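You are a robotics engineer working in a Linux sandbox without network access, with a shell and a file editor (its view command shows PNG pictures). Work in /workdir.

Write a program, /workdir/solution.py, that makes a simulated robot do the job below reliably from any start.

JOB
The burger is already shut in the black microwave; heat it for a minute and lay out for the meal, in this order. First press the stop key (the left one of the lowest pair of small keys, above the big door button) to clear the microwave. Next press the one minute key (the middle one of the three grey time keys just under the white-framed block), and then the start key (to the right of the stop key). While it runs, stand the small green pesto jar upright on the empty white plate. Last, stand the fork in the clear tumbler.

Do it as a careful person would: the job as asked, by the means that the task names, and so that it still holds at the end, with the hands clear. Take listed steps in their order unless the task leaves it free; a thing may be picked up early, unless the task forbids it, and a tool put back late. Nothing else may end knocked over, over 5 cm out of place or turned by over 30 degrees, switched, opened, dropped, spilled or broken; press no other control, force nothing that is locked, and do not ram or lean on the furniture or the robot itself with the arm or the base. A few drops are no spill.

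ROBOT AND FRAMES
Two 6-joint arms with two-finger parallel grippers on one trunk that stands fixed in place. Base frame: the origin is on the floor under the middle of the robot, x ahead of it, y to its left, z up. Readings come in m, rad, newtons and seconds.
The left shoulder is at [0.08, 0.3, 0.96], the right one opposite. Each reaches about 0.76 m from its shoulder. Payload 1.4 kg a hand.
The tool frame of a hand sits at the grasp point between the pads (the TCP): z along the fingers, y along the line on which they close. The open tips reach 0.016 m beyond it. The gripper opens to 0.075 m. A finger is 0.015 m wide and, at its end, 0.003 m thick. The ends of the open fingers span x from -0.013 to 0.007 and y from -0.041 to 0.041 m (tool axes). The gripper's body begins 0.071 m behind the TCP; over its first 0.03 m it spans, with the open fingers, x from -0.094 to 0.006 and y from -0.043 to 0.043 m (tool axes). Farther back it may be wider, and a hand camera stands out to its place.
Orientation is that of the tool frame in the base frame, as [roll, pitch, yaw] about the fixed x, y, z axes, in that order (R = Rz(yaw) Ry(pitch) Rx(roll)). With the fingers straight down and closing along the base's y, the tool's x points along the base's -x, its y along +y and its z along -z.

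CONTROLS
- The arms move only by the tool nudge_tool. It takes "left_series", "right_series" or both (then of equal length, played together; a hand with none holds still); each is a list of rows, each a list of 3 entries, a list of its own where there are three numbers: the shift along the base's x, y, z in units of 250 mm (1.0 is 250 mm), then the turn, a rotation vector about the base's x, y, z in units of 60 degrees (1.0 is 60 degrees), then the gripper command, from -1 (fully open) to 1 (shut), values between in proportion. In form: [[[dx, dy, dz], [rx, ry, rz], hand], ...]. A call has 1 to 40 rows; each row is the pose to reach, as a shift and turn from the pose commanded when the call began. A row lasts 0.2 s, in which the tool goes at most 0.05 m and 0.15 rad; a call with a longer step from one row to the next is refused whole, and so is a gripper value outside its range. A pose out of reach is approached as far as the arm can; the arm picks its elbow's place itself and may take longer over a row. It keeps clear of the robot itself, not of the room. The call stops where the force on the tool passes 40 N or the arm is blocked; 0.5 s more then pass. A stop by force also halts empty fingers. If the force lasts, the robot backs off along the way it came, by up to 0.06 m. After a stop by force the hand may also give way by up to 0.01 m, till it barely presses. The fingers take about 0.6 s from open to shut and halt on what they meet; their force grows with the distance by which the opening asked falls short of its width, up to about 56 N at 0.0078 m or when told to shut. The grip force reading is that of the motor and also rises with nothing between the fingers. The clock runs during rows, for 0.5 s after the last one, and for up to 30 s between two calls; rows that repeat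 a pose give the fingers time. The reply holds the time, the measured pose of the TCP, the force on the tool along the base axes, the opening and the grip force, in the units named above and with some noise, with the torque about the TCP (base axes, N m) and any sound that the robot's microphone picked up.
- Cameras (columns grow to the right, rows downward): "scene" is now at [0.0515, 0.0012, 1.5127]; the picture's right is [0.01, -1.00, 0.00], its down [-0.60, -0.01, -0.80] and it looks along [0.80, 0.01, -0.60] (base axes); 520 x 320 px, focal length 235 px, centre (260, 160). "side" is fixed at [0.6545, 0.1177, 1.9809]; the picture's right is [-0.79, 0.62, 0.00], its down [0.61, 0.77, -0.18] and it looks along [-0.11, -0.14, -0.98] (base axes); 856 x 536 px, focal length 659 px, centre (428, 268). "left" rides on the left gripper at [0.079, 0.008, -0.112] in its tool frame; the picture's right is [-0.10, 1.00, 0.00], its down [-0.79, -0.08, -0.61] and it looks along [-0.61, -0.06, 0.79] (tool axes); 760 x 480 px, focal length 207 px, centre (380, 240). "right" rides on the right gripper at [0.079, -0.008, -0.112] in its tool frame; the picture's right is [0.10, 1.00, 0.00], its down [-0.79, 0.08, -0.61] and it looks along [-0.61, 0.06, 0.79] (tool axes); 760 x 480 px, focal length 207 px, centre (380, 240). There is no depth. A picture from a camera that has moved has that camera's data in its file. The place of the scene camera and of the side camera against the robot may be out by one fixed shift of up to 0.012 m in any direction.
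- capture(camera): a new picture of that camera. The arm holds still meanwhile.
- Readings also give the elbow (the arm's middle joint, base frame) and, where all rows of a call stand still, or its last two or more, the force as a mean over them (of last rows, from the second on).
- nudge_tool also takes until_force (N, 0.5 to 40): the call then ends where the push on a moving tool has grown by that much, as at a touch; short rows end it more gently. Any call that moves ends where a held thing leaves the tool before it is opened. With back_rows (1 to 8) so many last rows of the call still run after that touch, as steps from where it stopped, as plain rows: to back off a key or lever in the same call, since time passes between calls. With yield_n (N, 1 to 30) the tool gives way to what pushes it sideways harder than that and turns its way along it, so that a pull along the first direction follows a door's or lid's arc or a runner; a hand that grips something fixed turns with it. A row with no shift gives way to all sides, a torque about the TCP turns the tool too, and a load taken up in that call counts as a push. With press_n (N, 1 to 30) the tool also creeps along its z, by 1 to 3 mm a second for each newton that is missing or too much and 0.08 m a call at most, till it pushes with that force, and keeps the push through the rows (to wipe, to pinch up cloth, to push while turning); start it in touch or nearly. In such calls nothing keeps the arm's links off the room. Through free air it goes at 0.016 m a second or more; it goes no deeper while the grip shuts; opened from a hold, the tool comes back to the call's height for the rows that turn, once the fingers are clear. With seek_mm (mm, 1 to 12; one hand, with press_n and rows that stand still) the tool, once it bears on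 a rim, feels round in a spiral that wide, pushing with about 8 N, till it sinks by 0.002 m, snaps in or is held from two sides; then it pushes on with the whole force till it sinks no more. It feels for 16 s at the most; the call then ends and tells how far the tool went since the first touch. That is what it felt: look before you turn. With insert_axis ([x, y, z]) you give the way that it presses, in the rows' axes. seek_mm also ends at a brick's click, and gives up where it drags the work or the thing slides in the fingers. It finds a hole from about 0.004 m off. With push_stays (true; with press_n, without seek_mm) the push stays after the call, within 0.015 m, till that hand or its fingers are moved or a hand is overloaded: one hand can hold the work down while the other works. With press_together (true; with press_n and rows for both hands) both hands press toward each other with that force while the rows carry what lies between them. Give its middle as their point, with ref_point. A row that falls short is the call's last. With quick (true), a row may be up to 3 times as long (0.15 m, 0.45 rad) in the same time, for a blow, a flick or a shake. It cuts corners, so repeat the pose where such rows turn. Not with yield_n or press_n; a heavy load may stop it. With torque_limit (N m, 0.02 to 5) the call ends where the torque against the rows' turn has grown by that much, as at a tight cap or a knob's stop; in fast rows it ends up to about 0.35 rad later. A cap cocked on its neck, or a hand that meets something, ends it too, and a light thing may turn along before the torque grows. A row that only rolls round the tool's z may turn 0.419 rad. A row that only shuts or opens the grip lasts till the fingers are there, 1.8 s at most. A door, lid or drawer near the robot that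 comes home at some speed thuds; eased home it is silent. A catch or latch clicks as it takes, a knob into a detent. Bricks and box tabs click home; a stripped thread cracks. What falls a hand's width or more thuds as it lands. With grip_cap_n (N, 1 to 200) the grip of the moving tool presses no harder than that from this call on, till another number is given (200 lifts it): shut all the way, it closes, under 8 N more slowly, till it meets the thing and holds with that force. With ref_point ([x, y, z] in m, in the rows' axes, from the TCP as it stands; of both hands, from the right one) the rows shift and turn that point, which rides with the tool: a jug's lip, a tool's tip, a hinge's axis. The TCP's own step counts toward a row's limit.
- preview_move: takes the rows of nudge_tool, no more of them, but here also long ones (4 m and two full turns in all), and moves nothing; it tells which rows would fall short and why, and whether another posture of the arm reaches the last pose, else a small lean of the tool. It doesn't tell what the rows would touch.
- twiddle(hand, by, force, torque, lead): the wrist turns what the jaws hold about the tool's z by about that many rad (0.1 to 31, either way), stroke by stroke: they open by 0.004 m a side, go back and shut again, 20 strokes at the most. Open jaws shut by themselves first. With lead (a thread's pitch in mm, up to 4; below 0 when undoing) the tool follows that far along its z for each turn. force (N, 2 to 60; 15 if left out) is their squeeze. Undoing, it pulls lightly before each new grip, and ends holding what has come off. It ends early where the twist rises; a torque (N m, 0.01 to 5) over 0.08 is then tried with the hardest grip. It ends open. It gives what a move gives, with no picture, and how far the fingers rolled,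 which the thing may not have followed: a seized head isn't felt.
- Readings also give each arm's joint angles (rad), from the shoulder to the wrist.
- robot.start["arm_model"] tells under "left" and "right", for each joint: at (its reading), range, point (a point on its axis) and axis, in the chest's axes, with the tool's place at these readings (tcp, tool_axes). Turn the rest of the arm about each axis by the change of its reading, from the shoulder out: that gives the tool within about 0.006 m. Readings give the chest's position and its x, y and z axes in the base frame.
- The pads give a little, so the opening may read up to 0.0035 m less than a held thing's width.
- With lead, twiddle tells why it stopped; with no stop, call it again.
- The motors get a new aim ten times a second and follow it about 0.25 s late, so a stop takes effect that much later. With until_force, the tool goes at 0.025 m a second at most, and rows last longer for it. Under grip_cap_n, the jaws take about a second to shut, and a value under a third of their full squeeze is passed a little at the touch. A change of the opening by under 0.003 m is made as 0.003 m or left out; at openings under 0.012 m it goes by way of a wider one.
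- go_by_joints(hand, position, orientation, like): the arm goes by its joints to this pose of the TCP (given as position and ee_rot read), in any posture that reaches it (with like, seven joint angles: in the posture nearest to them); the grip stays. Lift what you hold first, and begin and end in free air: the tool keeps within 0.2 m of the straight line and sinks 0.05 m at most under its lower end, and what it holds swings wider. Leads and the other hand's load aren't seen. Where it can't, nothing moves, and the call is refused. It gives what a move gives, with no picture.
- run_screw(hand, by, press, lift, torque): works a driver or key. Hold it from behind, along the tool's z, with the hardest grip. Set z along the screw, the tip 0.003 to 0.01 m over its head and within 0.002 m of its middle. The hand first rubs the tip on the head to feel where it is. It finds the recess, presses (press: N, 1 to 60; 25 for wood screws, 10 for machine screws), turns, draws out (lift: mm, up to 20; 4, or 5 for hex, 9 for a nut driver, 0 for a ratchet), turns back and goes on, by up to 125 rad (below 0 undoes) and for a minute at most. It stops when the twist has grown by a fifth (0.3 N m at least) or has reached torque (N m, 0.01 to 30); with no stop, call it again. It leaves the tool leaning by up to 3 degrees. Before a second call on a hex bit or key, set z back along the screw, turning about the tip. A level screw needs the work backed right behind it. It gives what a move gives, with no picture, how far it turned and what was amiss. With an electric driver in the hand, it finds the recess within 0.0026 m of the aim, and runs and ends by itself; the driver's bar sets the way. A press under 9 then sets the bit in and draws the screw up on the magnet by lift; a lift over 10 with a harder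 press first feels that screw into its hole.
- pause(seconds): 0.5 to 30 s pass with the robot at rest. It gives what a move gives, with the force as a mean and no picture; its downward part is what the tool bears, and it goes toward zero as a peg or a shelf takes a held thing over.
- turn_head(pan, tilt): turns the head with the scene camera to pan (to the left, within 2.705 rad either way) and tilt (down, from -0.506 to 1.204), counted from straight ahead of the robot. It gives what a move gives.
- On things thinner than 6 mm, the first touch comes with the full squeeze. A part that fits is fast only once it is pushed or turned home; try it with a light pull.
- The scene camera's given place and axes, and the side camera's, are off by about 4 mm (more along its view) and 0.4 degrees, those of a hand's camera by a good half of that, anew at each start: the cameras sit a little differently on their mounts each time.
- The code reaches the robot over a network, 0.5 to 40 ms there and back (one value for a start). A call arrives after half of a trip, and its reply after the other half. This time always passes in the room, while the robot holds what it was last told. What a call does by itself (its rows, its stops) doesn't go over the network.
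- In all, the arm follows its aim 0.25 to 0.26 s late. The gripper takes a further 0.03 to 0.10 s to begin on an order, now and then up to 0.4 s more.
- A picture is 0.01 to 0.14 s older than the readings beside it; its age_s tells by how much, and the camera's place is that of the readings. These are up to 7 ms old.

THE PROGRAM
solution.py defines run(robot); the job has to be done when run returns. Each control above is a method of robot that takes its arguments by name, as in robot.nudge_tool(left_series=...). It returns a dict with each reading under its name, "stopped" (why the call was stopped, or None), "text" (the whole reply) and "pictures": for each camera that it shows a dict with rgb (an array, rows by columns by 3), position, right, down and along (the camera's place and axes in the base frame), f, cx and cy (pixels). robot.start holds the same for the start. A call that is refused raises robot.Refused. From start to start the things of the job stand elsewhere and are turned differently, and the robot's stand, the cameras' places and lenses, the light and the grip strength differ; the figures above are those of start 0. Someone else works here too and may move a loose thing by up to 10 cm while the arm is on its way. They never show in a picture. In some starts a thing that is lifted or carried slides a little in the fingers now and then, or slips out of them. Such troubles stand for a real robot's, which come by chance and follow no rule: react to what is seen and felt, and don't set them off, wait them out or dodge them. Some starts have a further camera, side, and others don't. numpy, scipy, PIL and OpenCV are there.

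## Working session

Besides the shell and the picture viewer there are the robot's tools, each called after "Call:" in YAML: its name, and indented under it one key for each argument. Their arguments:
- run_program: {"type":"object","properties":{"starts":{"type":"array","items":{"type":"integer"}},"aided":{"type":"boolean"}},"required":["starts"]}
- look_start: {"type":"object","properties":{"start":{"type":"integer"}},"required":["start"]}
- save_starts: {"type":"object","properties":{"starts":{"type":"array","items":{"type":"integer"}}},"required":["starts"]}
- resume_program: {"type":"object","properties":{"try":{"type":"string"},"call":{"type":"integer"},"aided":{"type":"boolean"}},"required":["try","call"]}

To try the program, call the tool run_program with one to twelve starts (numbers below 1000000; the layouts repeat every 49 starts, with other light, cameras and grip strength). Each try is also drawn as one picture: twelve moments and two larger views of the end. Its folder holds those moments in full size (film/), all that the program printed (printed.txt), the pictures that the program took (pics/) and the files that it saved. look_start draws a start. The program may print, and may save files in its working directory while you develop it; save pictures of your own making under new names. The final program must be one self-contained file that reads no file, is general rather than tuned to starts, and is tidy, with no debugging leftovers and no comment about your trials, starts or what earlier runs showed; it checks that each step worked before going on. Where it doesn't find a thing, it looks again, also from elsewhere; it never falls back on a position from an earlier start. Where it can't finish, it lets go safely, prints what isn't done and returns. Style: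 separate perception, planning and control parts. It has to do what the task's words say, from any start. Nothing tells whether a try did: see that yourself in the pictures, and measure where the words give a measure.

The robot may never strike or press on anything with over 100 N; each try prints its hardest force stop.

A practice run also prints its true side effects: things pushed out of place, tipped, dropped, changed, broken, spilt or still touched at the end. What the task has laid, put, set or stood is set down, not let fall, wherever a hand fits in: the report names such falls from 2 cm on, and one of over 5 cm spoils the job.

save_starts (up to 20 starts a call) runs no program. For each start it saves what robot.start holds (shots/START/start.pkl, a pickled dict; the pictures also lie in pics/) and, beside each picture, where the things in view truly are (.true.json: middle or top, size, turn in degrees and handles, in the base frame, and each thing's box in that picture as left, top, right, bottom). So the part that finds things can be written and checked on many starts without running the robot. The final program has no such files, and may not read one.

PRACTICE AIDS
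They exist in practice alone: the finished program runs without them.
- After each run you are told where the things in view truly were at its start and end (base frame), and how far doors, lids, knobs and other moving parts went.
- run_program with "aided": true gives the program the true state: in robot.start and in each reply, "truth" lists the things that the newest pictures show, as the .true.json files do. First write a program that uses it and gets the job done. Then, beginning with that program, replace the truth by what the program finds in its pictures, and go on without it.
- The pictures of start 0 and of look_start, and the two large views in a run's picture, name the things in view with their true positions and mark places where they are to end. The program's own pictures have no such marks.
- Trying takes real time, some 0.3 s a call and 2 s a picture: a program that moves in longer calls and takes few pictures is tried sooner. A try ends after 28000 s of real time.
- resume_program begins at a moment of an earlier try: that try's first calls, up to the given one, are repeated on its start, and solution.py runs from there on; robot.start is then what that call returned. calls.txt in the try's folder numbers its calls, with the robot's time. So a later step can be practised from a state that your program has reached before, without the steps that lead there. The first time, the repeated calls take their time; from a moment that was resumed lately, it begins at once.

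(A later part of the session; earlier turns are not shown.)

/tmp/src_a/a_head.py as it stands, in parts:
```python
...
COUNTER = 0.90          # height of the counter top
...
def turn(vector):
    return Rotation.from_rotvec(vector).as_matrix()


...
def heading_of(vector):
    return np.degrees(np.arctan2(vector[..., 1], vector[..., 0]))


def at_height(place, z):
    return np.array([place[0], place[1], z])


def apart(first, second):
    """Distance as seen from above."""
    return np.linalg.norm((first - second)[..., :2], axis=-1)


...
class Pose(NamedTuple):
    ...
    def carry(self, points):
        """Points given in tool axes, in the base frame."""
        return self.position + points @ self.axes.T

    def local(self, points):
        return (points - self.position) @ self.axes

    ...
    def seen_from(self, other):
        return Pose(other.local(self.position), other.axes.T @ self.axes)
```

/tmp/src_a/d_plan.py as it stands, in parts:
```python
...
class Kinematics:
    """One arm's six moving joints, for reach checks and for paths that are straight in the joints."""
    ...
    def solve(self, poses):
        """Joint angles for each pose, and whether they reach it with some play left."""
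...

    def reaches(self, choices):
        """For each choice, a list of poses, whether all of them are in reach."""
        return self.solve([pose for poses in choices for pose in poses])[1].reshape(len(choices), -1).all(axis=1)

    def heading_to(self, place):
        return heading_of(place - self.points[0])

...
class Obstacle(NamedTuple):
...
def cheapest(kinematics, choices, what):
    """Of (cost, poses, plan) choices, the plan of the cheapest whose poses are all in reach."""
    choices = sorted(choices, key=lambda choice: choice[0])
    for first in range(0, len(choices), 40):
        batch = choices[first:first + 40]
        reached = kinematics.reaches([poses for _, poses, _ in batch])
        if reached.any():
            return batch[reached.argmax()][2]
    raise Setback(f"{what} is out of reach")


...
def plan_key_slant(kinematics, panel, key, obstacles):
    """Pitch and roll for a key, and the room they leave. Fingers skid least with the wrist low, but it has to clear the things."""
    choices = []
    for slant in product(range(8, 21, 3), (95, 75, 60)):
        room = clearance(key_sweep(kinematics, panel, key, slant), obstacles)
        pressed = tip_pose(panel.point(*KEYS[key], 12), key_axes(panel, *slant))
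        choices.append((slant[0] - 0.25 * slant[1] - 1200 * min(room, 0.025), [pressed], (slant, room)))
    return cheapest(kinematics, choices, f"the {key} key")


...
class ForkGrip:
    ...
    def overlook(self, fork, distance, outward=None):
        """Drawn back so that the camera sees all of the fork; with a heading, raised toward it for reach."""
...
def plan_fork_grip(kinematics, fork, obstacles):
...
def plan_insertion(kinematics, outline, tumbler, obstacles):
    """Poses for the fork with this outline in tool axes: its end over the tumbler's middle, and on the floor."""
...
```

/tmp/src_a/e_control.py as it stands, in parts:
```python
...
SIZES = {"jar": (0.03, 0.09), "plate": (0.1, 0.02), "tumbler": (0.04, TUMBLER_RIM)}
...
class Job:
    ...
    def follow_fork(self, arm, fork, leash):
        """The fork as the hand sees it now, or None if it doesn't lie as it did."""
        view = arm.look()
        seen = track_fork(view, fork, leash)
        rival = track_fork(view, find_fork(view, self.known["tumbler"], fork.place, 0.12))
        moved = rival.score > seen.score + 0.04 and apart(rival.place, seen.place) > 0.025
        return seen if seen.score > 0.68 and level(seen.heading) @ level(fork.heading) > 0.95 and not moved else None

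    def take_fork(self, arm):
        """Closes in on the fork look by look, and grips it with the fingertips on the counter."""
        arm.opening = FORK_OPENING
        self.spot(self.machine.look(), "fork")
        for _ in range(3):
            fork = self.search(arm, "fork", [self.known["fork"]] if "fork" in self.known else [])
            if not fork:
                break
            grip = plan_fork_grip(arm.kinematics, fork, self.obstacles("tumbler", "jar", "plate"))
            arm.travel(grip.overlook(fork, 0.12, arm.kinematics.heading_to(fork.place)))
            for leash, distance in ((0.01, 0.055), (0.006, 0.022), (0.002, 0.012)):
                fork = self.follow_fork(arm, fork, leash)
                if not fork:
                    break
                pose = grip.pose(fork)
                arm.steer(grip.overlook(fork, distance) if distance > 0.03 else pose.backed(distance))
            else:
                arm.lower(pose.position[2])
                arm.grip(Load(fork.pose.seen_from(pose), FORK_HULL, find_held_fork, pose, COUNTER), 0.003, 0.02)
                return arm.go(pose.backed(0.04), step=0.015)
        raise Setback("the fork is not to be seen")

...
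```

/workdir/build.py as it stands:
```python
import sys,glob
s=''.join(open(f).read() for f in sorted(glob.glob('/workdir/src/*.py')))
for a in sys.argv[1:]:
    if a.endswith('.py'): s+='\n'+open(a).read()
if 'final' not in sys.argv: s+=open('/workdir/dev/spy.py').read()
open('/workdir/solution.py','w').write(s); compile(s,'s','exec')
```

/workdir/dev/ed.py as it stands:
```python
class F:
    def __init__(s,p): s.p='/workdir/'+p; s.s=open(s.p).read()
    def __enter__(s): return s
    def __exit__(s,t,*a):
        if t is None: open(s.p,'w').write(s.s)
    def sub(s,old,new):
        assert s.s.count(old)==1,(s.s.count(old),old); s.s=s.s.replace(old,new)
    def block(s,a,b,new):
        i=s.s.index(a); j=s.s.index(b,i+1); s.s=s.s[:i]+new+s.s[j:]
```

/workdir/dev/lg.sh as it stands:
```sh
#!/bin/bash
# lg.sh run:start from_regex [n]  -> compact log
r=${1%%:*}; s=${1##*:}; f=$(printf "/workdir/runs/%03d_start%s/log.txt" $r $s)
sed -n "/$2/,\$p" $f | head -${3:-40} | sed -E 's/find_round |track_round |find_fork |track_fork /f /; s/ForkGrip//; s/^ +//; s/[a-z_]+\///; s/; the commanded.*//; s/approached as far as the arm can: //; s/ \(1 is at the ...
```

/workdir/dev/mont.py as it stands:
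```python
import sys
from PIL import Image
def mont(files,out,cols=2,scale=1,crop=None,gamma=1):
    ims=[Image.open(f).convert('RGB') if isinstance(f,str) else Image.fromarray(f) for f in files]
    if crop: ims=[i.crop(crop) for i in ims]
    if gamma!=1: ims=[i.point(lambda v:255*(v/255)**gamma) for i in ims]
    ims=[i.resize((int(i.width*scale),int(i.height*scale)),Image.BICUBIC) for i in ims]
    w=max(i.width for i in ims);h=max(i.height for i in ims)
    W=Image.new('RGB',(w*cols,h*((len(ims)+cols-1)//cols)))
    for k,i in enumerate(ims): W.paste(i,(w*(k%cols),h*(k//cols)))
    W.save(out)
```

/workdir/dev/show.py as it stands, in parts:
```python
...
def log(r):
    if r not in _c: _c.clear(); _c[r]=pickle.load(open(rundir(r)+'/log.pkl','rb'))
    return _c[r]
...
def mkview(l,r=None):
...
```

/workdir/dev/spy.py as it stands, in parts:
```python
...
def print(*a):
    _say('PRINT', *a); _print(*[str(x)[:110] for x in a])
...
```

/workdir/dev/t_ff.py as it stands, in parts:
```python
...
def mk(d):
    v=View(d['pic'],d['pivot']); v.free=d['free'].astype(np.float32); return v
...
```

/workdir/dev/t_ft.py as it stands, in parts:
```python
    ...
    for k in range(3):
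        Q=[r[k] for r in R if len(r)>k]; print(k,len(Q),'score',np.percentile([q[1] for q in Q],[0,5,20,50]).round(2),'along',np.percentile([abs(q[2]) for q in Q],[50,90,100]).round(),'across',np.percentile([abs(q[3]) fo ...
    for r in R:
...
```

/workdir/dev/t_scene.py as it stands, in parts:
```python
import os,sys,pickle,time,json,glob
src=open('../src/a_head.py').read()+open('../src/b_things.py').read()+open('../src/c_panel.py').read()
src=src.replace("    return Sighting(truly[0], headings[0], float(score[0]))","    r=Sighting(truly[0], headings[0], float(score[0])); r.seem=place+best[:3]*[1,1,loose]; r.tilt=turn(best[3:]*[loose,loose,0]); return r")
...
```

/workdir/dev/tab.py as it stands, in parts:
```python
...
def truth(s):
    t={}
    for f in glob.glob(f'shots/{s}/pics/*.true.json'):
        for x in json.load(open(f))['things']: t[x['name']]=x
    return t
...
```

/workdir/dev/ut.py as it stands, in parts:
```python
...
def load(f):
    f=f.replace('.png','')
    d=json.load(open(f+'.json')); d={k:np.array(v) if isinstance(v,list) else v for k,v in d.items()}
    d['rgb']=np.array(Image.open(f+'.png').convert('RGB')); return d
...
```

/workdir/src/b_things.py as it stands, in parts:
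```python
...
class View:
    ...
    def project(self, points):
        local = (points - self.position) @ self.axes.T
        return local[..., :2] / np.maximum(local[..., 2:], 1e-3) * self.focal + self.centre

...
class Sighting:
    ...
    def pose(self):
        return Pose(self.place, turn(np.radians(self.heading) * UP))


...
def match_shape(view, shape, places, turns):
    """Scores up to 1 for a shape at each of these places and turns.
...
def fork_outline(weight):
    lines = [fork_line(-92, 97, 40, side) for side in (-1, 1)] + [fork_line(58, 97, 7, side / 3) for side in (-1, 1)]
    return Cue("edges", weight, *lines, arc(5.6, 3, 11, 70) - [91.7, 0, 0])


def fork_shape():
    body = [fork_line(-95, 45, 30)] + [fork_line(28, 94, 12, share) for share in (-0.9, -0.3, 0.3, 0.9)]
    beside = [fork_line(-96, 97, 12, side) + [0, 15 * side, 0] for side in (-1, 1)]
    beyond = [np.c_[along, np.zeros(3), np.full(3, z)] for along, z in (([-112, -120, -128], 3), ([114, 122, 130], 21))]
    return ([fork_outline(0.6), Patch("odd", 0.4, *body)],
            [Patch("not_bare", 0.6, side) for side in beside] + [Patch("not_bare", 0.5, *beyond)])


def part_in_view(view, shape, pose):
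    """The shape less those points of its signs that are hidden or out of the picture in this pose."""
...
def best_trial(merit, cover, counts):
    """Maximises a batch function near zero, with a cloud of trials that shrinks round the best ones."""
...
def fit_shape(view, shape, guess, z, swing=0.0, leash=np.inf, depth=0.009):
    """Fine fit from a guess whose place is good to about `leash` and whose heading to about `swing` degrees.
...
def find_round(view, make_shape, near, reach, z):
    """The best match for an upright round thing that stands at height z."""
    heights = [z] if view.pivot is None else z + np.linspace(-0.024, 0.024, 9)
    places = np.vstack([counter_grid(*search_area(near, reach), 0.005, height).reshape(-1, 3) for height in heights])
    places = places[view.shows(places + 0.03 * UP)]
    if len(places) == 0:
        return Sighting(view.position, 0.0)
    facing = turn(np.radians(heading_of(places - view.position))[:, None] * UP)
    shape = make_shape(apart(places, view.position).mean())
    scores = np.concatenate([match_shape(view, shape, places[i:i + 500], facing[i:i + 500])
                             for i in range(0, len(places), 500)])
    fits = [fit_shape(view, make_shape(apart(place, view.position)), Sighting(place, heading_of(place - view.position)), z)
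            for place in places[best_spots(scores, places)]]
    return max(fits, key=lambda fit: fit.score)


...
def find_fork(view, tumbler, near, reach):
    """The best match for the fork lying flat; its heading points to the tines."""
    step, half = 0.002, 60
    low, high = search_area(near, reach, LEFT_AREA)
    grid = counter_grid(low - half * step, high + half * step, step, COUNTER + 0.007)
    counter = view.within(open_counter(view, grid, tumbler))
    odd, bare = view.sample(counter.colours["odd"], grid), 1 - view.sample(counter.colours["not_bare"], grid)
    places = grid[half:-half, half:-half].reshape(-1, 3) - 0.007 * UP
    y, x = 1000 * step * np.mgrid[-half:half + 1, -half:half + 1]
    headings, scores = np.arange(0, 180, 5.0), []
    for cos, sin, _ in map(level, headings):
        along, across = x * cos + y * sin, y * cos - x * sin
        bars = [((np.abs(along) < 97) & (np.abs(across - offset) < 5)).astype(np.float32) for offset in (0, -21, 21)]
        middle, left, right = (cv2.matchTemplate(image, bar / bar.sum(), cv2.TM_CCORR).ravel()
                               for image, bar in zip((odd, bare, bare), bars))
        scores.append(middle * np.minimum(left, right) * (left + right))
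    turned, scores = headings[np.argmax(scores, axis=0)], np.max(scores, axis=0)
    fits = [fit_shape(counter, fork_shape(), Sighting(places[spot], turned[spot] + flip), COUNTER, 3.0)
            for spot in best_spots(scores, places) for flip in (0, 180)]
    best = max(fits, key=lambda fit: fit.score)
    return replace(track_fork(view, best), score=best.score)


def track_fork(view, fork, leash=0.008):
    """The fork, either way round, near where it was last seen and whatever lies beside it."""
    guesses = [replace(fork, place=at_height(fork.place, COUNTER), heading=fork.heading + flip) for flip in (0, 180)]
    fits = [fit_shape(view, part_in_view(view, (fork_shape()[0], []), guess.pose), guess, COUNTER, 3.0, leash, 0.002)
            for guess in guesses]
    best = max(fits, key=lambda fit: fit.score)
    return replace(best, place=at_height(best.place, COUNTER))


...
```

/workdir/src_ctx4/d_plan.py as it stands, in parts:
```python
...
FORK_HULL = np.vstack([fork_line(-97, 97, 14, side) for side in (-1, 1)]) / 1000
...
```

```bash
cd /workdir; dev/lg.sh 16:315 '#56' 32 | cut -c1-110; cd dev; cat > /tmp/t.py <<'EOF'
import sys; sys.path[:0]=['/workdir/dev']
from t_ff import *
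ims=[]
for a,b in (('16:315#42','16:315#43'),('16:315#43','16:315#44'),('16:315#54','16:315#55')):
    d=next(d for d in D if d['id']==b); v=mk(d); c=at_height(d['fork']['centre'],.9)
    for depth,leash in ((.002,.006),(.002,.03),(.01,.006),(.01,.03)):
        g=Sighting(c,d['fork']['yaw']-5,0,np.radians([2,7,0]))
        f=fit_shape(v,part_in_view(v,(fork_shape()[0],[]),g.pose),g,.9,3.,leash,depth); print(b,depth,leash,'%.2f'%f.score,(1000*(f.place-c)).round(),np.degrees(f.tilt).round(1))
        if depth==.002 and leash==.006 or depth==.01 and leash==.03:
            im=cv2.resize((255*(v.rgb/255)**.75).astype(np.uint8),None,fx=2,fy=2,interpolation=cv2.INTER_CUBIC)
            for q in v.project(v.pivot+(f.pose.carry(fork_outline(1).points)-v.pivot)@turn(f.tilt).T): cv2.circle(im,tuple((2*q+.5).round().astype(int)),1,(255,0,0),-1)
            ims.append(im[:480,680:860])
cv2.imwrite('/workdir/m1.png',np.hstack(ims)[...,::-1])
EOF
python /tmp/t.py
```

```text
#56 f left fork 0.78 (572 345 900) h345 err(0 -2) -6
#56 f left fork 0.66 (574 346 900) h345 err(2 -1) -6
#56 f left fork 0.84 (574 346 900) h345 err(2 -1) -6
127 steer L n1 d(6 3 -10) p(569 344 922) F(-1 -0 1) w32 lag14
128 lower L n1 d(0 0 -6) p(569 344 916) F(6 2 2) w32 lag15
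129 lower L n1 d(0 0 -6) p(569 344 910) F(3 0 2) w32 lag15
130 lower L n1 d(0 0 -6) p(570 344 907) F(-5 -1 2) w32 lag17
130 lower L n1 d(0 0 -6) p(569 344 907) F(6 1 7) w32 lag23
131 set_fingers L n2 d(0 0 0) p(569 342 907) F(-0 -1 4) w6 lag23
TRUE fork (571 340 911) y -11 tilt 1 [0.9, 0.922]
133 take_fork L n5 d(-7 5 66) p(559 348 949) F(-1 -1 -3) w6 lag-1 in(-2 -1 -3) tilt1/p64
135 travel L n6 d(-77 -52 164) p(483 300 1119) F(3 0 2) w6 lag4 in(-11 -0 -11) tilt23/p44
#58 f left tumbler 0.62 (536 209 874) err(-4 -1)
137 place_fork L n5 d(109 -98 -25) p(588 202 1100) F(-4 1 -1) w6 lag11 in(-23 -6 -16) tilt52/p15
138 steer L n2 d(3 -4 -29) p(594 198 1071) F(-4 0 -0) w6 lag12 in(-23 -7 -16) tilt50/p16
#60 f scene tumbler 0.24 (542 214 900) err(2 4)
139 steer L n3 d(-2 -0 -47) p(592 195 1023) F(4 -1 2) w6 lag11 in(-23 -7 -17) tilt50/p16
141 steer L n3 d(-31 7 -30) p(564 201 987) F(6 -2 -0) w6 lag5 in(-23 -7 -17) tilt50/p16
TRUE tumbler (529 205 946) y -95 tilt 0 [0.9, 0.992]
142 lower L n2 d(0 0 -10) p(563 202 984) F(0 0 2) w6 lag14 in(-24 -7 -17) tilt51/p15
142 lower L n2 d(0 0 -8) p(564 202 974) F(2 -0 2) w6 lag12 in(-24 -7 -17) tilt51/p15
143 lower L n1 d(0 0 -6) p(564 203 970) F(1 -1 2) w6 lag14 in(-24 -8 -16) tilt51/p15
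144 lower L n1 d(0 0 -6) p(564 202 965) F(-0 0 3) w6 lag15 in(-24 -8 -17) tilt51/p15
145 lower L n1 d(0 0 -6) p(567 202 965) F(-2 -1 4) w6 lag21 in(-25 -7 -17) tilt53/p14
145 lower L n1 d(0 0 -6) p(569 201 966) F(-4 -0 6) w6 lag28 in(-26 -8 -16) tilt54/p12
146 set_down L n2 d(0 0 13) p(566 202 966) F(-0 -1 -2) w6 lag14 in(-25 -7 -17) tilt53/p13
#61 f scene tumbler 0.20 (529 208 900) err(-0 3)
148 set_fingers L n2 d(0 0 0) p(567 202 969) F(-1 0 -1) w50 lag18
TRUE fork (569 196 988) y -5 tilt 46 [0.91, 1.067]
TRUE tumbler (539 200 946) y -104 tilt 0 [0.9, 0.992]
150 place_fork L n5 d(-113 24 129) p(449 228 1086) F(-0 0 -4) w50 lag5
151 travel L n5 d(32 66 33) p(479 291 1123) F(-6 -0 -8) w50 lag8
16:315#43 0.002 0.006 0.86 [ 1. -4. -1.] [-1.5  7.   0. ]
16:315#43 0.002 0.03 0.86 [ 0. -7. -1.] [-0.3  6.8  0. ]
16:315#43 0.01 0.006 0.86 [ 1. -5. -4.] [-1.4  6.1  0. ]
16:315#43 0.01 0.03 0.87 [ 1. -9. -9.] [0.3 4.3 0. ]
16:315#44 0.002 0.006 0.58 [-11.  -2.  -2.] [1.1 1.3 0. ]
16:315#44 0.002 0.03 0.60 [-13.  -2.  -2.] [ 1.9 -0.4  0. ]
16:315#44 0.01 0.006 0.60 [-8. -3. -9.] [1.3 4.1 0. ]
16:315#44 0.01 0.03 0.66 [ -8.  -9. -25.] [1.7 2.  0. ]
16:315#55 0.002 0.006 0.74 [-4. -4. -4.] [ 1.8 10.2  0. ]
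16:315#55 0.002 0.03 0.74 [-15.  -2.  -3.] [1.8 5.2 0. ]
16:315#55 0.01 0.006 0.80 [  3.  -6. -16.] [0.4 6.9 0. ]
16:315#55 0.01 0.03 0.84 [  3.  -7. -22.] [0.1 5.  0. ]
```

View /workdir/m1.png

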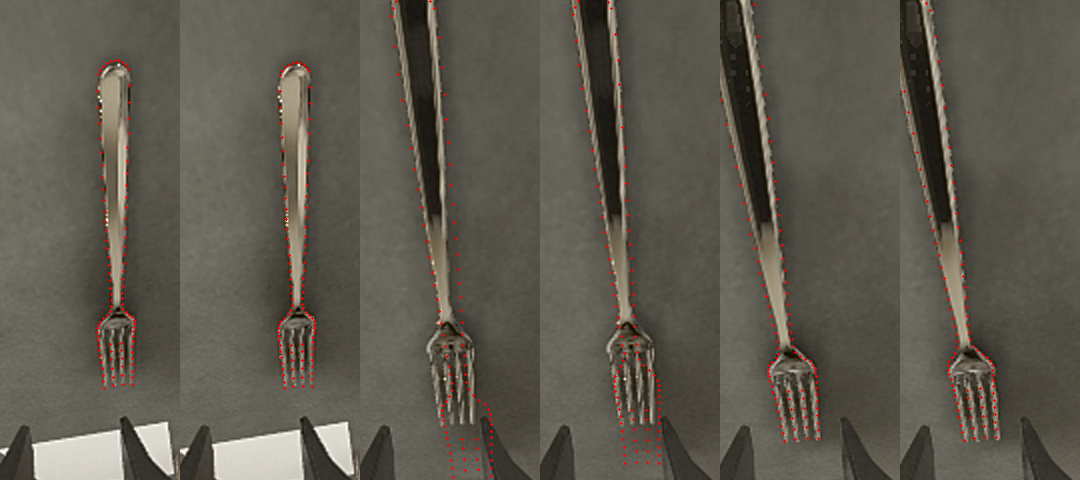

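```bash
cd /workdir; cat > /tmp/e6.py <<'EOF'
from ed import F
with F('src/b_things.py') as f:
    f.sub('replace(fork, place=at_height(fork.place, COUNTER), heading=fork.heading + flip) for','replace(fork, heading=fork.heading + flip) for')
    f.sub('guess, COUNTER, 3.0, leash, 0.002)','guess, COUNTER, 3.0, leash, DEPTH)')
    f.sub('''    best = max(fits, key=lambda fit: fit.score)
    return replace(best, place=at_height(best.place, COUNTER))
''','''    return max(fits, key=lambda fit: fit.score)
''')
    f.sub('def track_fork(','import os; DEPTH = float(os.environ.get("DEPTH", .002))\ndef track_fork(')
EOF
cp -r src /tmp/src_b; PYTHONPATH=dev python /tmp/e6.py; cd dev; sed -i 's/np.degrees(getattr(f,.tilt.,np.zeros(3)))\[:2\]/np.r_[np.degrees(f.tilt)[:2],e[2]]/' t_ft.py; sed -i "s/,'t%.2f'%np.mean(\[q\[6\] for q in Q\]))/,'z',np.percentile([q[5][2] for q in Q],[0,10,50,90,100]).round())/" t_ft.py; for d in .004 .009; do DEPTH=$d OMP_NUM_THREADS=1 python t_ft.py; done
```

```text
0 42 score [0.69 0.76 0.82 0.86] along [ 5. 11. 18.] across [ 4.  8. 14.] z [-7. -5. -2.  1.  4.]
1 41 score [0.51 0.55 0.84 0.88] along [ 3.  8. 44.] across [ 2.  7. 16.] z [-14.  -5.  -2.   1.   2.]
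2 37 score [0.33 0.83 0.86 0.89] along [ 3.  8. 23.] across [ 2.  5. 80.] z [-10.  -4.  -1.   2.   2.]
15:201#40 0.76 4 5 h-2 t[ 0.  3. -4.] | 0.87 -2 9 h-2 t[-1.  2. -3.] | 0.33 -23 80 h-4 t[-2.  1. -2.]
16:313#39 0.69 5 -7 h2 t[-1. -0. -3.]
16:313#41 0.70 -6 -11 h4 t[ 2.  1. -6.] | 0.74 1 -7 h3 t[-1.  1. -5.] | 0.76 1 -7 h4 t[ 0.  3. -5.]
16:315#40 0.84 5 -12 h-5 t[ 2.  8. -5.] | 0.55 -44 -16 h-12 t[ 3.  5. -5.]
16:315#43 0.84 3 -14 h-5 t[ 3.  7. -3.] | 0.51 -6 -8 h-6 t[  2.   5. -12.]
16:315#46 0.85 6 -8 h-6 t[ 2.  8. -5.] | 0.56 -6 -4 h-5 t[ -0.   6. -14.]
16:315#51 0.82 13 -11 h-6 t[ 2.  9. -7.] | 0.54 7 -9 h172 t[ 1.  2. -5.]
0 42 score [0.69 0.77 0.83 0.87] along [ 5. 11. 18.] across [ 4.  9. 14.] z [-18. -13.  -6.   3.   9.]
1 41 score [0.57 0.61 0.84 0.88] along [ 4.  8. 36.] across [ 2.  8. 18.] z [-35. -16.  -4.   2.   5.]
2 37 score [0.3  0.83 0.87 0.89] along [ 4.  7. 24.] across [ 2.  5. 83.] z [-18.  -9.  -3.   2.   3.]
15:201#40 0.78 0 6 h-1 t[ -0.   0. -11.] | 0.89 -4 9 h-2 t[ -1.   1. -10.] | 0.30 -24 83 h3 t[-1. -1. -9.]
16:313#39 0.69 -6 -8 h3 t[  3.  -1. -13.]
16:313#41 0.71 -6 -9 h4 t[ 3. -0. -7.] | 0.76 0 -8 h3 t[ 1.  1. -9.] | 0.77 3 -7 h4 t[ 2.  3. -9.]
16:315#40 0.85 7 -12 h-5 t[  2.   5. -14.] | 0.57 -36 -18 h171 t[  3.   6. -16.]
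16:315#43 0.85 4 -14 h-5 t[ 3.  6. -8.] | 0.61 -6 -12 h-5 t[  5.  11. -30.]
16:315#46 0.84 5 -9 h-6 t[ 3.  7. -6.] | 0.61 -5 -5 h-5 t[  0.   5. -17.]
16:315#51 0.84 13 -11 h-6 t[  2.   6. -18.] | 0.65 -1 -10 h-5 t[  3.  11. -35.]
```

```bash
cd /workdir/dev; cat > /tmp/t.py <<'EOF'
import sys; sys.path[:0]=['/workdir/dev']
from t_ff import *
ims=[]
for b in ('16:315#44','16:315#47','16:313#39'):
    d=next(d for d in D if d['id']==b); v=mk(d); c=at_height(d['fork']['centre'],.9); F=[]
    for dz,ty,dx in product((0,-.012,-.024),(0,5,10),(-.015,0)):
        g=Sighting(c+[dx,0,dz],d['fork']['yaw']-3,0,np.radians([2,ty,0]))
        F.append(fit_shape(v,part_in_view(v,(fork_shape()[0],[]),g.pose),g,.9,3.,.03,.03))
    F.sort(key=lambda f:-f.score)
    for f in F[:3]: print(b,'%.2f'%f.score,(1000*(f.place-c)).round(),np.degrees(f.tilt).round(1))
    f=F[0]; im=cv2.resize((255*(v.rgb/255)**.75).astype(np.uint8),None,fx=2,fy=2,interpolation=cv2.INTER_CUBIC)
    for q in v.project(v.pivot+(f.pose.carry(fork_outline(1).points)-v.pivot)@turn(f.tilt).T): cv2.circle(im,tuple((2*q+.5).round().astype(int)),1,(255,0,0),-1)
    ims.append(im[:480,640:900])
cv2.imwrite('/workdir/m1.png',np.hstack(ims)[...,::-1])
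EOF
python /tmp/t.py
```

```text
16:315#44 0.88 [ -9. -10. -52.] [1.2 3.4 0. ]
16:315#44 0.88 [-10. -11. -53.] [1.2 3.  0. ]
16:315#44 0.87 [-11.  -9. -51.] [0.5 2.8 0. ]
16:315#47 0.91 [ -5.  -8. -54.] [0.2 2.5 0. ]
16:315#47 0.91 [ -6.  -8. -54.] [0.3 2.6 0. ]
16:315#47 0.90 [ -5.  -6. -44.] [0.5 5.5 0. ]
16:313#39 0.71 [ 6.  4. -3.] [-0.7 -0.8  0. ]
16:313#39 0.71 [  7.  -6. -15.] [ 2.7 -1.3  0. ]
16:313#39 0.71 [  7.  -6. -15.] [ 2.7 -1.4  0. ]
```

View /workdir/m1.png

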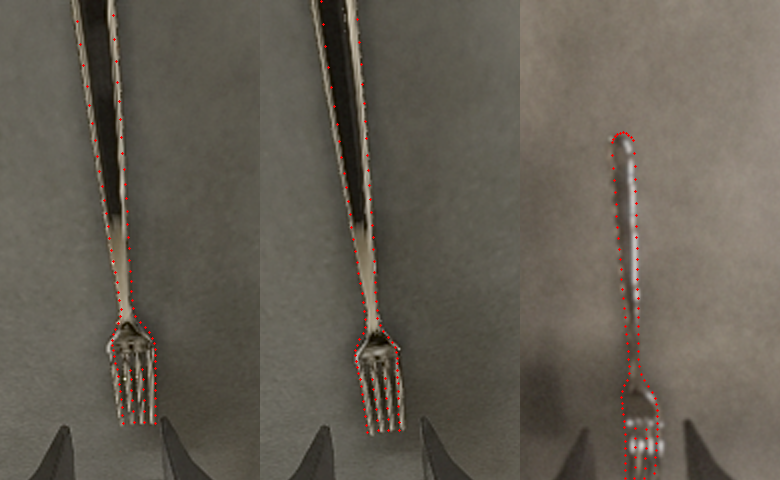

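```bash
cd /workdir/dev; cat > /tmp/t.py <<'EOF'
import sys; sys.path[:0]=['/workdir/dev']
from show import *
np.set_printoptions(precision=3,suppress=True,linewidth=200)
L=log('16:315')
for i in (40,41,43,44,46,47,52,54,55,56):
    l=L[i]; P=pose(l,'left'); p=l['pic']; v=mkview(l,'16:315')
    t=find_round(v,tumbler_shape,np.r_[l['truth']['tumbler']['centre'][:2],.9],.06,.9)
    print(i,P.position,'pitch %.1f'%-np.degrees(np.arcsin(P.axes[2,2])),'cam',P.local(np.array(p['position'])),p.get('age_s'),np.array(l['last']['left_joint angles']),'tumbler %.2f'%t.score,(1000*(t.place-np.r_[l['truth']['tumbler']['centre'][:2],.9])).round(),np.degrees(t.tilt).round(1))
EOF
python /tmp/t.py
```

```text
40 [0.411 0.332 1.015] pitch 53.1 cam [ 0.079  0.008 -0.112] 0.047 [-0.134 -0.098  0.     1.864  0.757  1.384 -0.374] tumbler 0.39 [  6. -35. -19.] [1.9 2.1 0. ]
41 [0.456 0.335 0.96 ] pitch 64.9 cam [ 0.079  0.008 -0.112] 0.029 [-0.122  0.267  0.     1.613  0.862  1.389 -0.386] tumbler 0.20 [-49. -25.  -4.] [0.5 2.4 0. ]
43 [0.507 0.332 1.022] pitch 58.7 cam [ 0.079  0.008 -0.112] 0.052 [-0.119  0.387  0.     1.232  1.014  1.358 -0.319] tumbler 0.52 [ -7.  -2. -15.] [-2.1  4.3  0. ]
44 [0.556 0.342 0.96 ] pitch 69.7 cam [ 0.08   0.008 -0.111] 0.023 [-0.127  0.927  0.     0.548  1.379  1.358 -0.33 ] tumbler 0.42 [-22.   2. -37.] [-3.7  8.2  0. ]
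46 [0.522 0.332 1.022] pitch 58.2 cam [ 0.079  0.008 -0.112] 0.053 [-0.082  0.412  0.     1.21   0.974  1.456 -0.325] tumbler 0.58 [ -7.   1. -17.] [-2.   4.7  0. ]
47 [0.557 0.343 0.959] pitch 70.8 cam [ 0.08   0.008 -0.111] 0.024 [-0.099  0.869  0.     0.661  1.299  1.449 -0.326] tumbler 0.40 [-20.   2. -36.] [-3.4  7.8  0. ]
52 [0.559 0.339 0.959] pitch 71.3 cam [ 0.079  0.008 -0.112] 0.033 [-0.091  0.915  0.     0.571  1.353  1.447 -0.33 ] tumbler 0.46 [-22.   1. -38.] [-3.   8.6  0. ]
54 [0.52  0.348 1.025] pitch 50.4 cam [ 0.08   0.008 -0.112] 0.033 [-0.136  0.283  0.     1.428  0.757  1.393 -0.354] tumbler 0.53 [-10.  -1. -19.] [-0.7  2.6  0. ]
55 [0.558 0.348 0.965] pitch 65.4 cam [ 0.079  0.008 -0.112] 0.034 [-0.122  0.738  0.     0.883  1.122  1.405 -0.349] tumbler 0.50 [-13.   2. -17.] [-2.7  5.   0. ]
56 [0.564 0.342 0.936] pitch 64.8 cam [ 0.08   0.008 -0.112] 0.035 [-0.105  0.726  0.     1.023  0.979  1.419 -0.339] tumbler 0.57 [ 50. -89.  -5.] [1.5 8.1 0. ]
```

```bash
cd /workdir/dev; cat > t_true.py <<'EOF'
from show import *
np.set_printoptions(precision=1,suppress=True,linewidth=200)
def true_hand(r,i,seeds=(0,-6,-12,-18)):
    l=log(r)[i]; h=l['cam']; P=pose(l,h); v=mkview(l,r); T=l['truth']; S=[]
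    for n,f,z in (('tumbler',tumbler_shape,.9),('side plate',plate_shape,.9),('green pesto jar',jar_shape,T['green pesto jar']['centre'][2]-.043)):
        c=at_height(T[n]['centre'],z); S.append((([s for s in f(apart(c,v.position))[0] if isinstance(s,Cue)],[]),Sighting(c,heading_of(c-v.position)).pose))
    S.append((([fork_outline(1.)],[]),Sighting(at_height(T['fork']['centre'],.9),T['fork']['yaw']).pose))
    def merit(t):
        R=turn(t[:,3:]); # true hand = R about tcp, then shift
        return sum(match_shape(v,s,P.position+np.einsum('nji,nj->ni',R,p.position-P.position-t[:,:3]),R.transpose(0,2,1)@p.axes) for s,p in S)
    out=[]
    for a in seeds:
        m=np.r_[0,0,0,0,np.radians(a),0]; b=m+best_trial(lambda t:merit(t+m),np.diag([.01,.01,.01,.05,.05,.06])**2,[6000,2000]+[600]*12); out.append((merit(b[None])[0],b))
    s,b=max(out,key=lambda o:o[0]); return s,1000*b[:3],np.degrees(b[3:])
if __name__=='__main__':
    for a in sys.argv[2:]: print(a,*true_hand(sys.argv[1],int(a)))
EOF
python t_true.py 16:315 43 44 47 55 56
```

```text
43 2.0766037 [-3.7 -1.3 12.1] [ 1.5 -4.5  5.5]
44 1.527767 [ 9.6  0.7 35.1] [ 3.3 -8.1  5.5]
47 1.548711 [ 7.  -0.8 35.5] [ 2.6 -9.7  5.2]
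55 1.6539421 [-1.4  1.  16.1] [ 2.2 -6.1  5.7]
56 1.600424 [-5.1 -0.1 12.4] [ 2.  -5.3  5.6]
```

```bash
cd /workdir; cat > /tmp/e7.py <<'EOF'
from ed import F
with F('src/b_things.py') as f:
    f.sub('import os; DEPTH = float(os.environ.get("DEPTH", .002))\n','')
    f.sub('leash, DEPTH)','leash, 0.004)')
with F('src/d_plan.py') as f:
    f.block('    def reaches(self, choices):','    def heading_to','''    def strain(self, choices):
        """For each choice, a list of poses: endless if one is out of reach, else a cost for a nearly straight, wobbly arm."""
        angles, reached = self.solve([pose for poses in choices for pose in poses])
        costs = np.where(reached, 30 * np.maximum(0, 0.9 - angles[:, 2]), np.inf)
        return costs.reshape(len(choices), -1).max(axis=1)

''')
    f.sub('''        reached = kinematics.reaches([poses for _, poses, _ in batch])
        if reached.any():
            return batch[reached.argmax()][2]
''','''        costs, poses, plans = zip(*choices[first:first + 60])
        costs = costs + kinematics.strain(poses)
        if costs.min() < np.inf:
            return plans[costs.argmin()]
''')
    f.sub('''    for first in range(0, len(choices), 40):
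        batch = choices[first:first + 40]
''','''    for first in range(0, len(choices), 60):
''')
with F('src/e_control.py') as f:
    f.sub('seen.score > 0.68','seen.score > 0.63')
    f.sub('FORK_HULL, find_held_fork, pose, COUNTER)','FORK_HULL, find_held_fork, pose, fork.place[2])')
EOF
PYTHONPATH=dev python /tmp/e7.py; cat dev/t_plan.py; OMP_NUM_THREADS=1 python dev/t_key.py
```

```text
import sys,pickle,time,glob; sys.path[:0]=['/workdir','/workdir/dev']
exec(''.join(open(f).read() for f in sorted(glob.glob('/workdir/src/*.py'))))
from tab import truth
out=[]
for s in range(49):
    d=pickle.load(open(f'shots/{s}/start.pkl','rb')); T=truth(s); L,R=Kinematics(d,'left'),Kinematics(d,'right')
    P={k:at_height(T[n]['centre'],.9) for k,n in dict(jar='green pesto jar',plate='side plate',tumbler='tumbler',fork='fork').items()}
    ob=lambda *n:[Obstacle(P[k],*SIZES[k]) for k in n]
    o=f'{s}:'
    try:
        l,r=(max(K.distance_to(P[n]) for n in('jar','plate')) for K in (L,R)); K=L if r>max(.6,l+.02) else R
        a=plan_jar_grip(K,P['jar'],P['plate'],ob('plate','tumbler')); g=jar_pose(P['jar'],a); o+='%s%.0f sw%.0f'%('L' if K is L else '',-np.degrees(np.arcsin(a[2,2])),heading_of(a[:,2])-K.heading_to(P['jar']))
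        p=plan_set_down(K,Pose(P['jar'],turn([0,0,1.])).seen_from(g),P['plate']+PLATE_FLOOR*UP,ob('tumbler')); o+=' off%.0f'%(1000*apart(p.position-at_height(.008*p.axes[:,2],0),P['plate']))
    except Setback as e: o+=str(e)
    out.append(o.replace(' sw0','').replace(' sw-0','').replace(' off0',''))
print(' | '.join(out))
0 20 8(21) | 1 20 17 | 2 14 8 | 3 8 8 | 4 20 8 | 5 20 20 | 6 14 14 | 7 20 8 | 8 20 20 | 9 20 20 | 10 14 14 | 11 17 8 | 12 14/75(8) 17/60(21) | 13 17/75 14/60 | 14 20 20 | 15 8 8 | 16 8 8 | 17 8 8 | 18 14/60(15) 14/75 | 19 20 17/75 | 20 8 8 | 21 20 20 | 22 17 14 | 23 20 17(21) | 24 8 8 | 25 20 20 | 26 17/75(19) 17/60(22) | 27 20 20 | 28 14/60(13) 20 | 29 20 20 | 30 8 8 | 31 8/75(17) 8 | 32 20 20 | 33 20/60(16) 17/75(12) | 34 8 8 | 35 14 14 | 36 14/60(19) 17/60(21) | 37 20(10) 17/75 | 38 20 20 | 39 20 8/75(21) | 40 8/60(20) 8 | 42 8 8 | 43 17/75 17/75(21) | 44 20 14 | 45 17 14 | 46 20 20 | 47 17/75(11) 17/60 | 48 8 8 0.38498854637145996
```

```bash
cd /workdir; sed -i 's/- 1200 \* min(room, 0.025)/- 2000 * min(room, 0.025)/' src/d_plan.py; OMP_NUM_THREADS=1 python dev/t_key.py; OMP_NUM_THREADS=1 python dev/t_plan.py; cat > dev/t_plan2.py <<'EOF'
import sys,pickle,time,glob; sys.path[:0]=['/workdir','/workdir/dev']
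exec(''.join(open(f).read() for f in sorted(glob.glob('/workdir/src/*.py'))))
from tab import truth
out=[]
for s in range(49):
    d=pickle.load(open(f'shots/{s}/start.pkl','rb')); T=truth(s); L=Kinematics(d,'left')
    P={k:at_height(T[n]['centre'],.9) for k,n in dict(jar='green pesto jar',plate='side plate',tumbler='tumbler',fork='fork').items()}; P['jar']=P['plate']
    ob=lambda *n:[Obstacle(P[k],*SIZES[k]) for k in n]
    o=f'{s}:'; f=Sighting(P['fork'],T['fork']['yaw'])
    try:
        g=plan_fork_grip(L,f,ob('tumbler','jar','plate')); p=g.pose(f); e=L.solve([p,g.overlook(f,.055)])[0][:,2].min()
        en,rest=plan_insertion(L,f.pose.seen_from(p).carry(FORK_HULL),P['tumbler'],ob('jar','plate'))
        o+='%s%d,%d%s p%.0f'%('TF'[not g.tines_down],g.tilt,g.lean,' e%.1f'%e if e<.9 else '',-np.degrees(np.arcsin(rest.axes[2,2])))
    except Setback as e: o+=str(e)
    out.append(o.replace(',0',''))
print(' | '.join(out))
EOF
OMP_NUM_THREADS=1 python dev/t_plan2.py
```

```text
0 20 14 | 1 20 17 | 2 14 8 | 3 8 8 | 4 20 8 | 5 20 20 | 6 14 14 | 7 20 8 | 8 20 20 | 9 20 20 | 10 11/75 14 | 11 17 11 | 12 17/75(13) 17/60(21) | 13 17/75 20/75 | 14 20 20 | 15 8 8 | 16 8 8 | 17 8 8 | 18 14/60(15) 14/75 | 19 20 17/75 | 20 8 8 | 21 20 20 | 22 17 14 | 23 20 20 | 24 8 8 | 25 20 20 | 26 17/75(19) 17/60(22) | 27 20 20 | 28 14/60(13) 20 | 29 20 20 | 30 8 8 | 31 11/60 8 | 32 20 20 | 33 20/60(16) 17/75(12) | 34 8 8 | 35 14 14 | 36 14/60(19) 17/60(21) | 37 20(10) 17/75 | 38 20 20 | 39 20 11/75 | 40 11/60 8 | 42 8 8 | 43 17/75 20/75 | 44 20 17 | 45 17 14 | 46 20 20 | 47 14/60(12) 17/60 | 48 8 8 0.46774792671203613
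0:42 | 1:42 | 2:36 | 3:42 | 4:42 | 5:36 | 6:42 | 7:42 | 8:36 | 9:42 | 10:42 | 11:42 | 12:42 | 13:42 | 14:42 | 15:L42 | 16:42 | 17:36 | 18:42 | 19:42 | 20:42 | 21:42 | 22:42 | 23:42 | 24:42 | 25:42 | 26:33 | 27:42 | 28:42 | 29:42 | 30:42 | 31:39 | 32:42 | 33:42 | 34:42 | 35:36 | 36:42 | 37:42 | 38:42 | 39:42 | 40:39 | 41:42 | 42:42 | 43:42 | 44:42 | 45:39 | 46:42 | 47:42 | 48:L42
0:F15 p12 | 1:T30 e0.8 p-0 | 2:F15 p12 | 3:T0 p12 | 4:T0 p12 | 5:F5 p20 | 6:T0 p12 | 7:F0 p24 | 8:T0 p12 | 9:T0 p12 | 10:T0 p12 | 11:F5 p20 | 12:T0,-5 p12 | 13:T0 p12 | 14:F0 p24 | 15:T20,15 p-0 | 16:T0 p12 | 17:F0 p24 | 18:T20 p-0 | 19:F0 p24 | 20:F0 p24 | 21:F5 e0.9 p20 | 22:T15 p-0 | 23:T10 p4 | 24:T0 p12 | 25:T0 p12 | 26:T0 p12 | 27:T0,5 p12 | 28:T5 p8 | 29:T20 p-0 | 30:T0 p12 | 31:T0 p12 | 32:T-5 p16 | 33:T0 p12 | 34:F10 p12 | 35:T0,-10 p12 | 36:T15 p-0 | 37:F0 p24 | 38:T15 p-0 | 39:F5 p20 | 40:T15 e0.9 p-0 | 41:T20,-5 p-0 | 42:T0 p12 | 43:F5 p20 | 44:T25,5 p-0 | 45:T0 p12 | 46:T5 p8 | 47:F15,5 p12 | 48:T0 p12
```

```bash
cd /workdir; python build.py
python -c "print([(s,s%49) for s in (346,352,356,357,363,368,370,372,373,374)])"
```

```text
[(346, 3), (352, 9), (356, 13), (357, 14), (363, 20), (368, 25), (370, 27), (372, 29), (373, 30), (374, 31)]
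```

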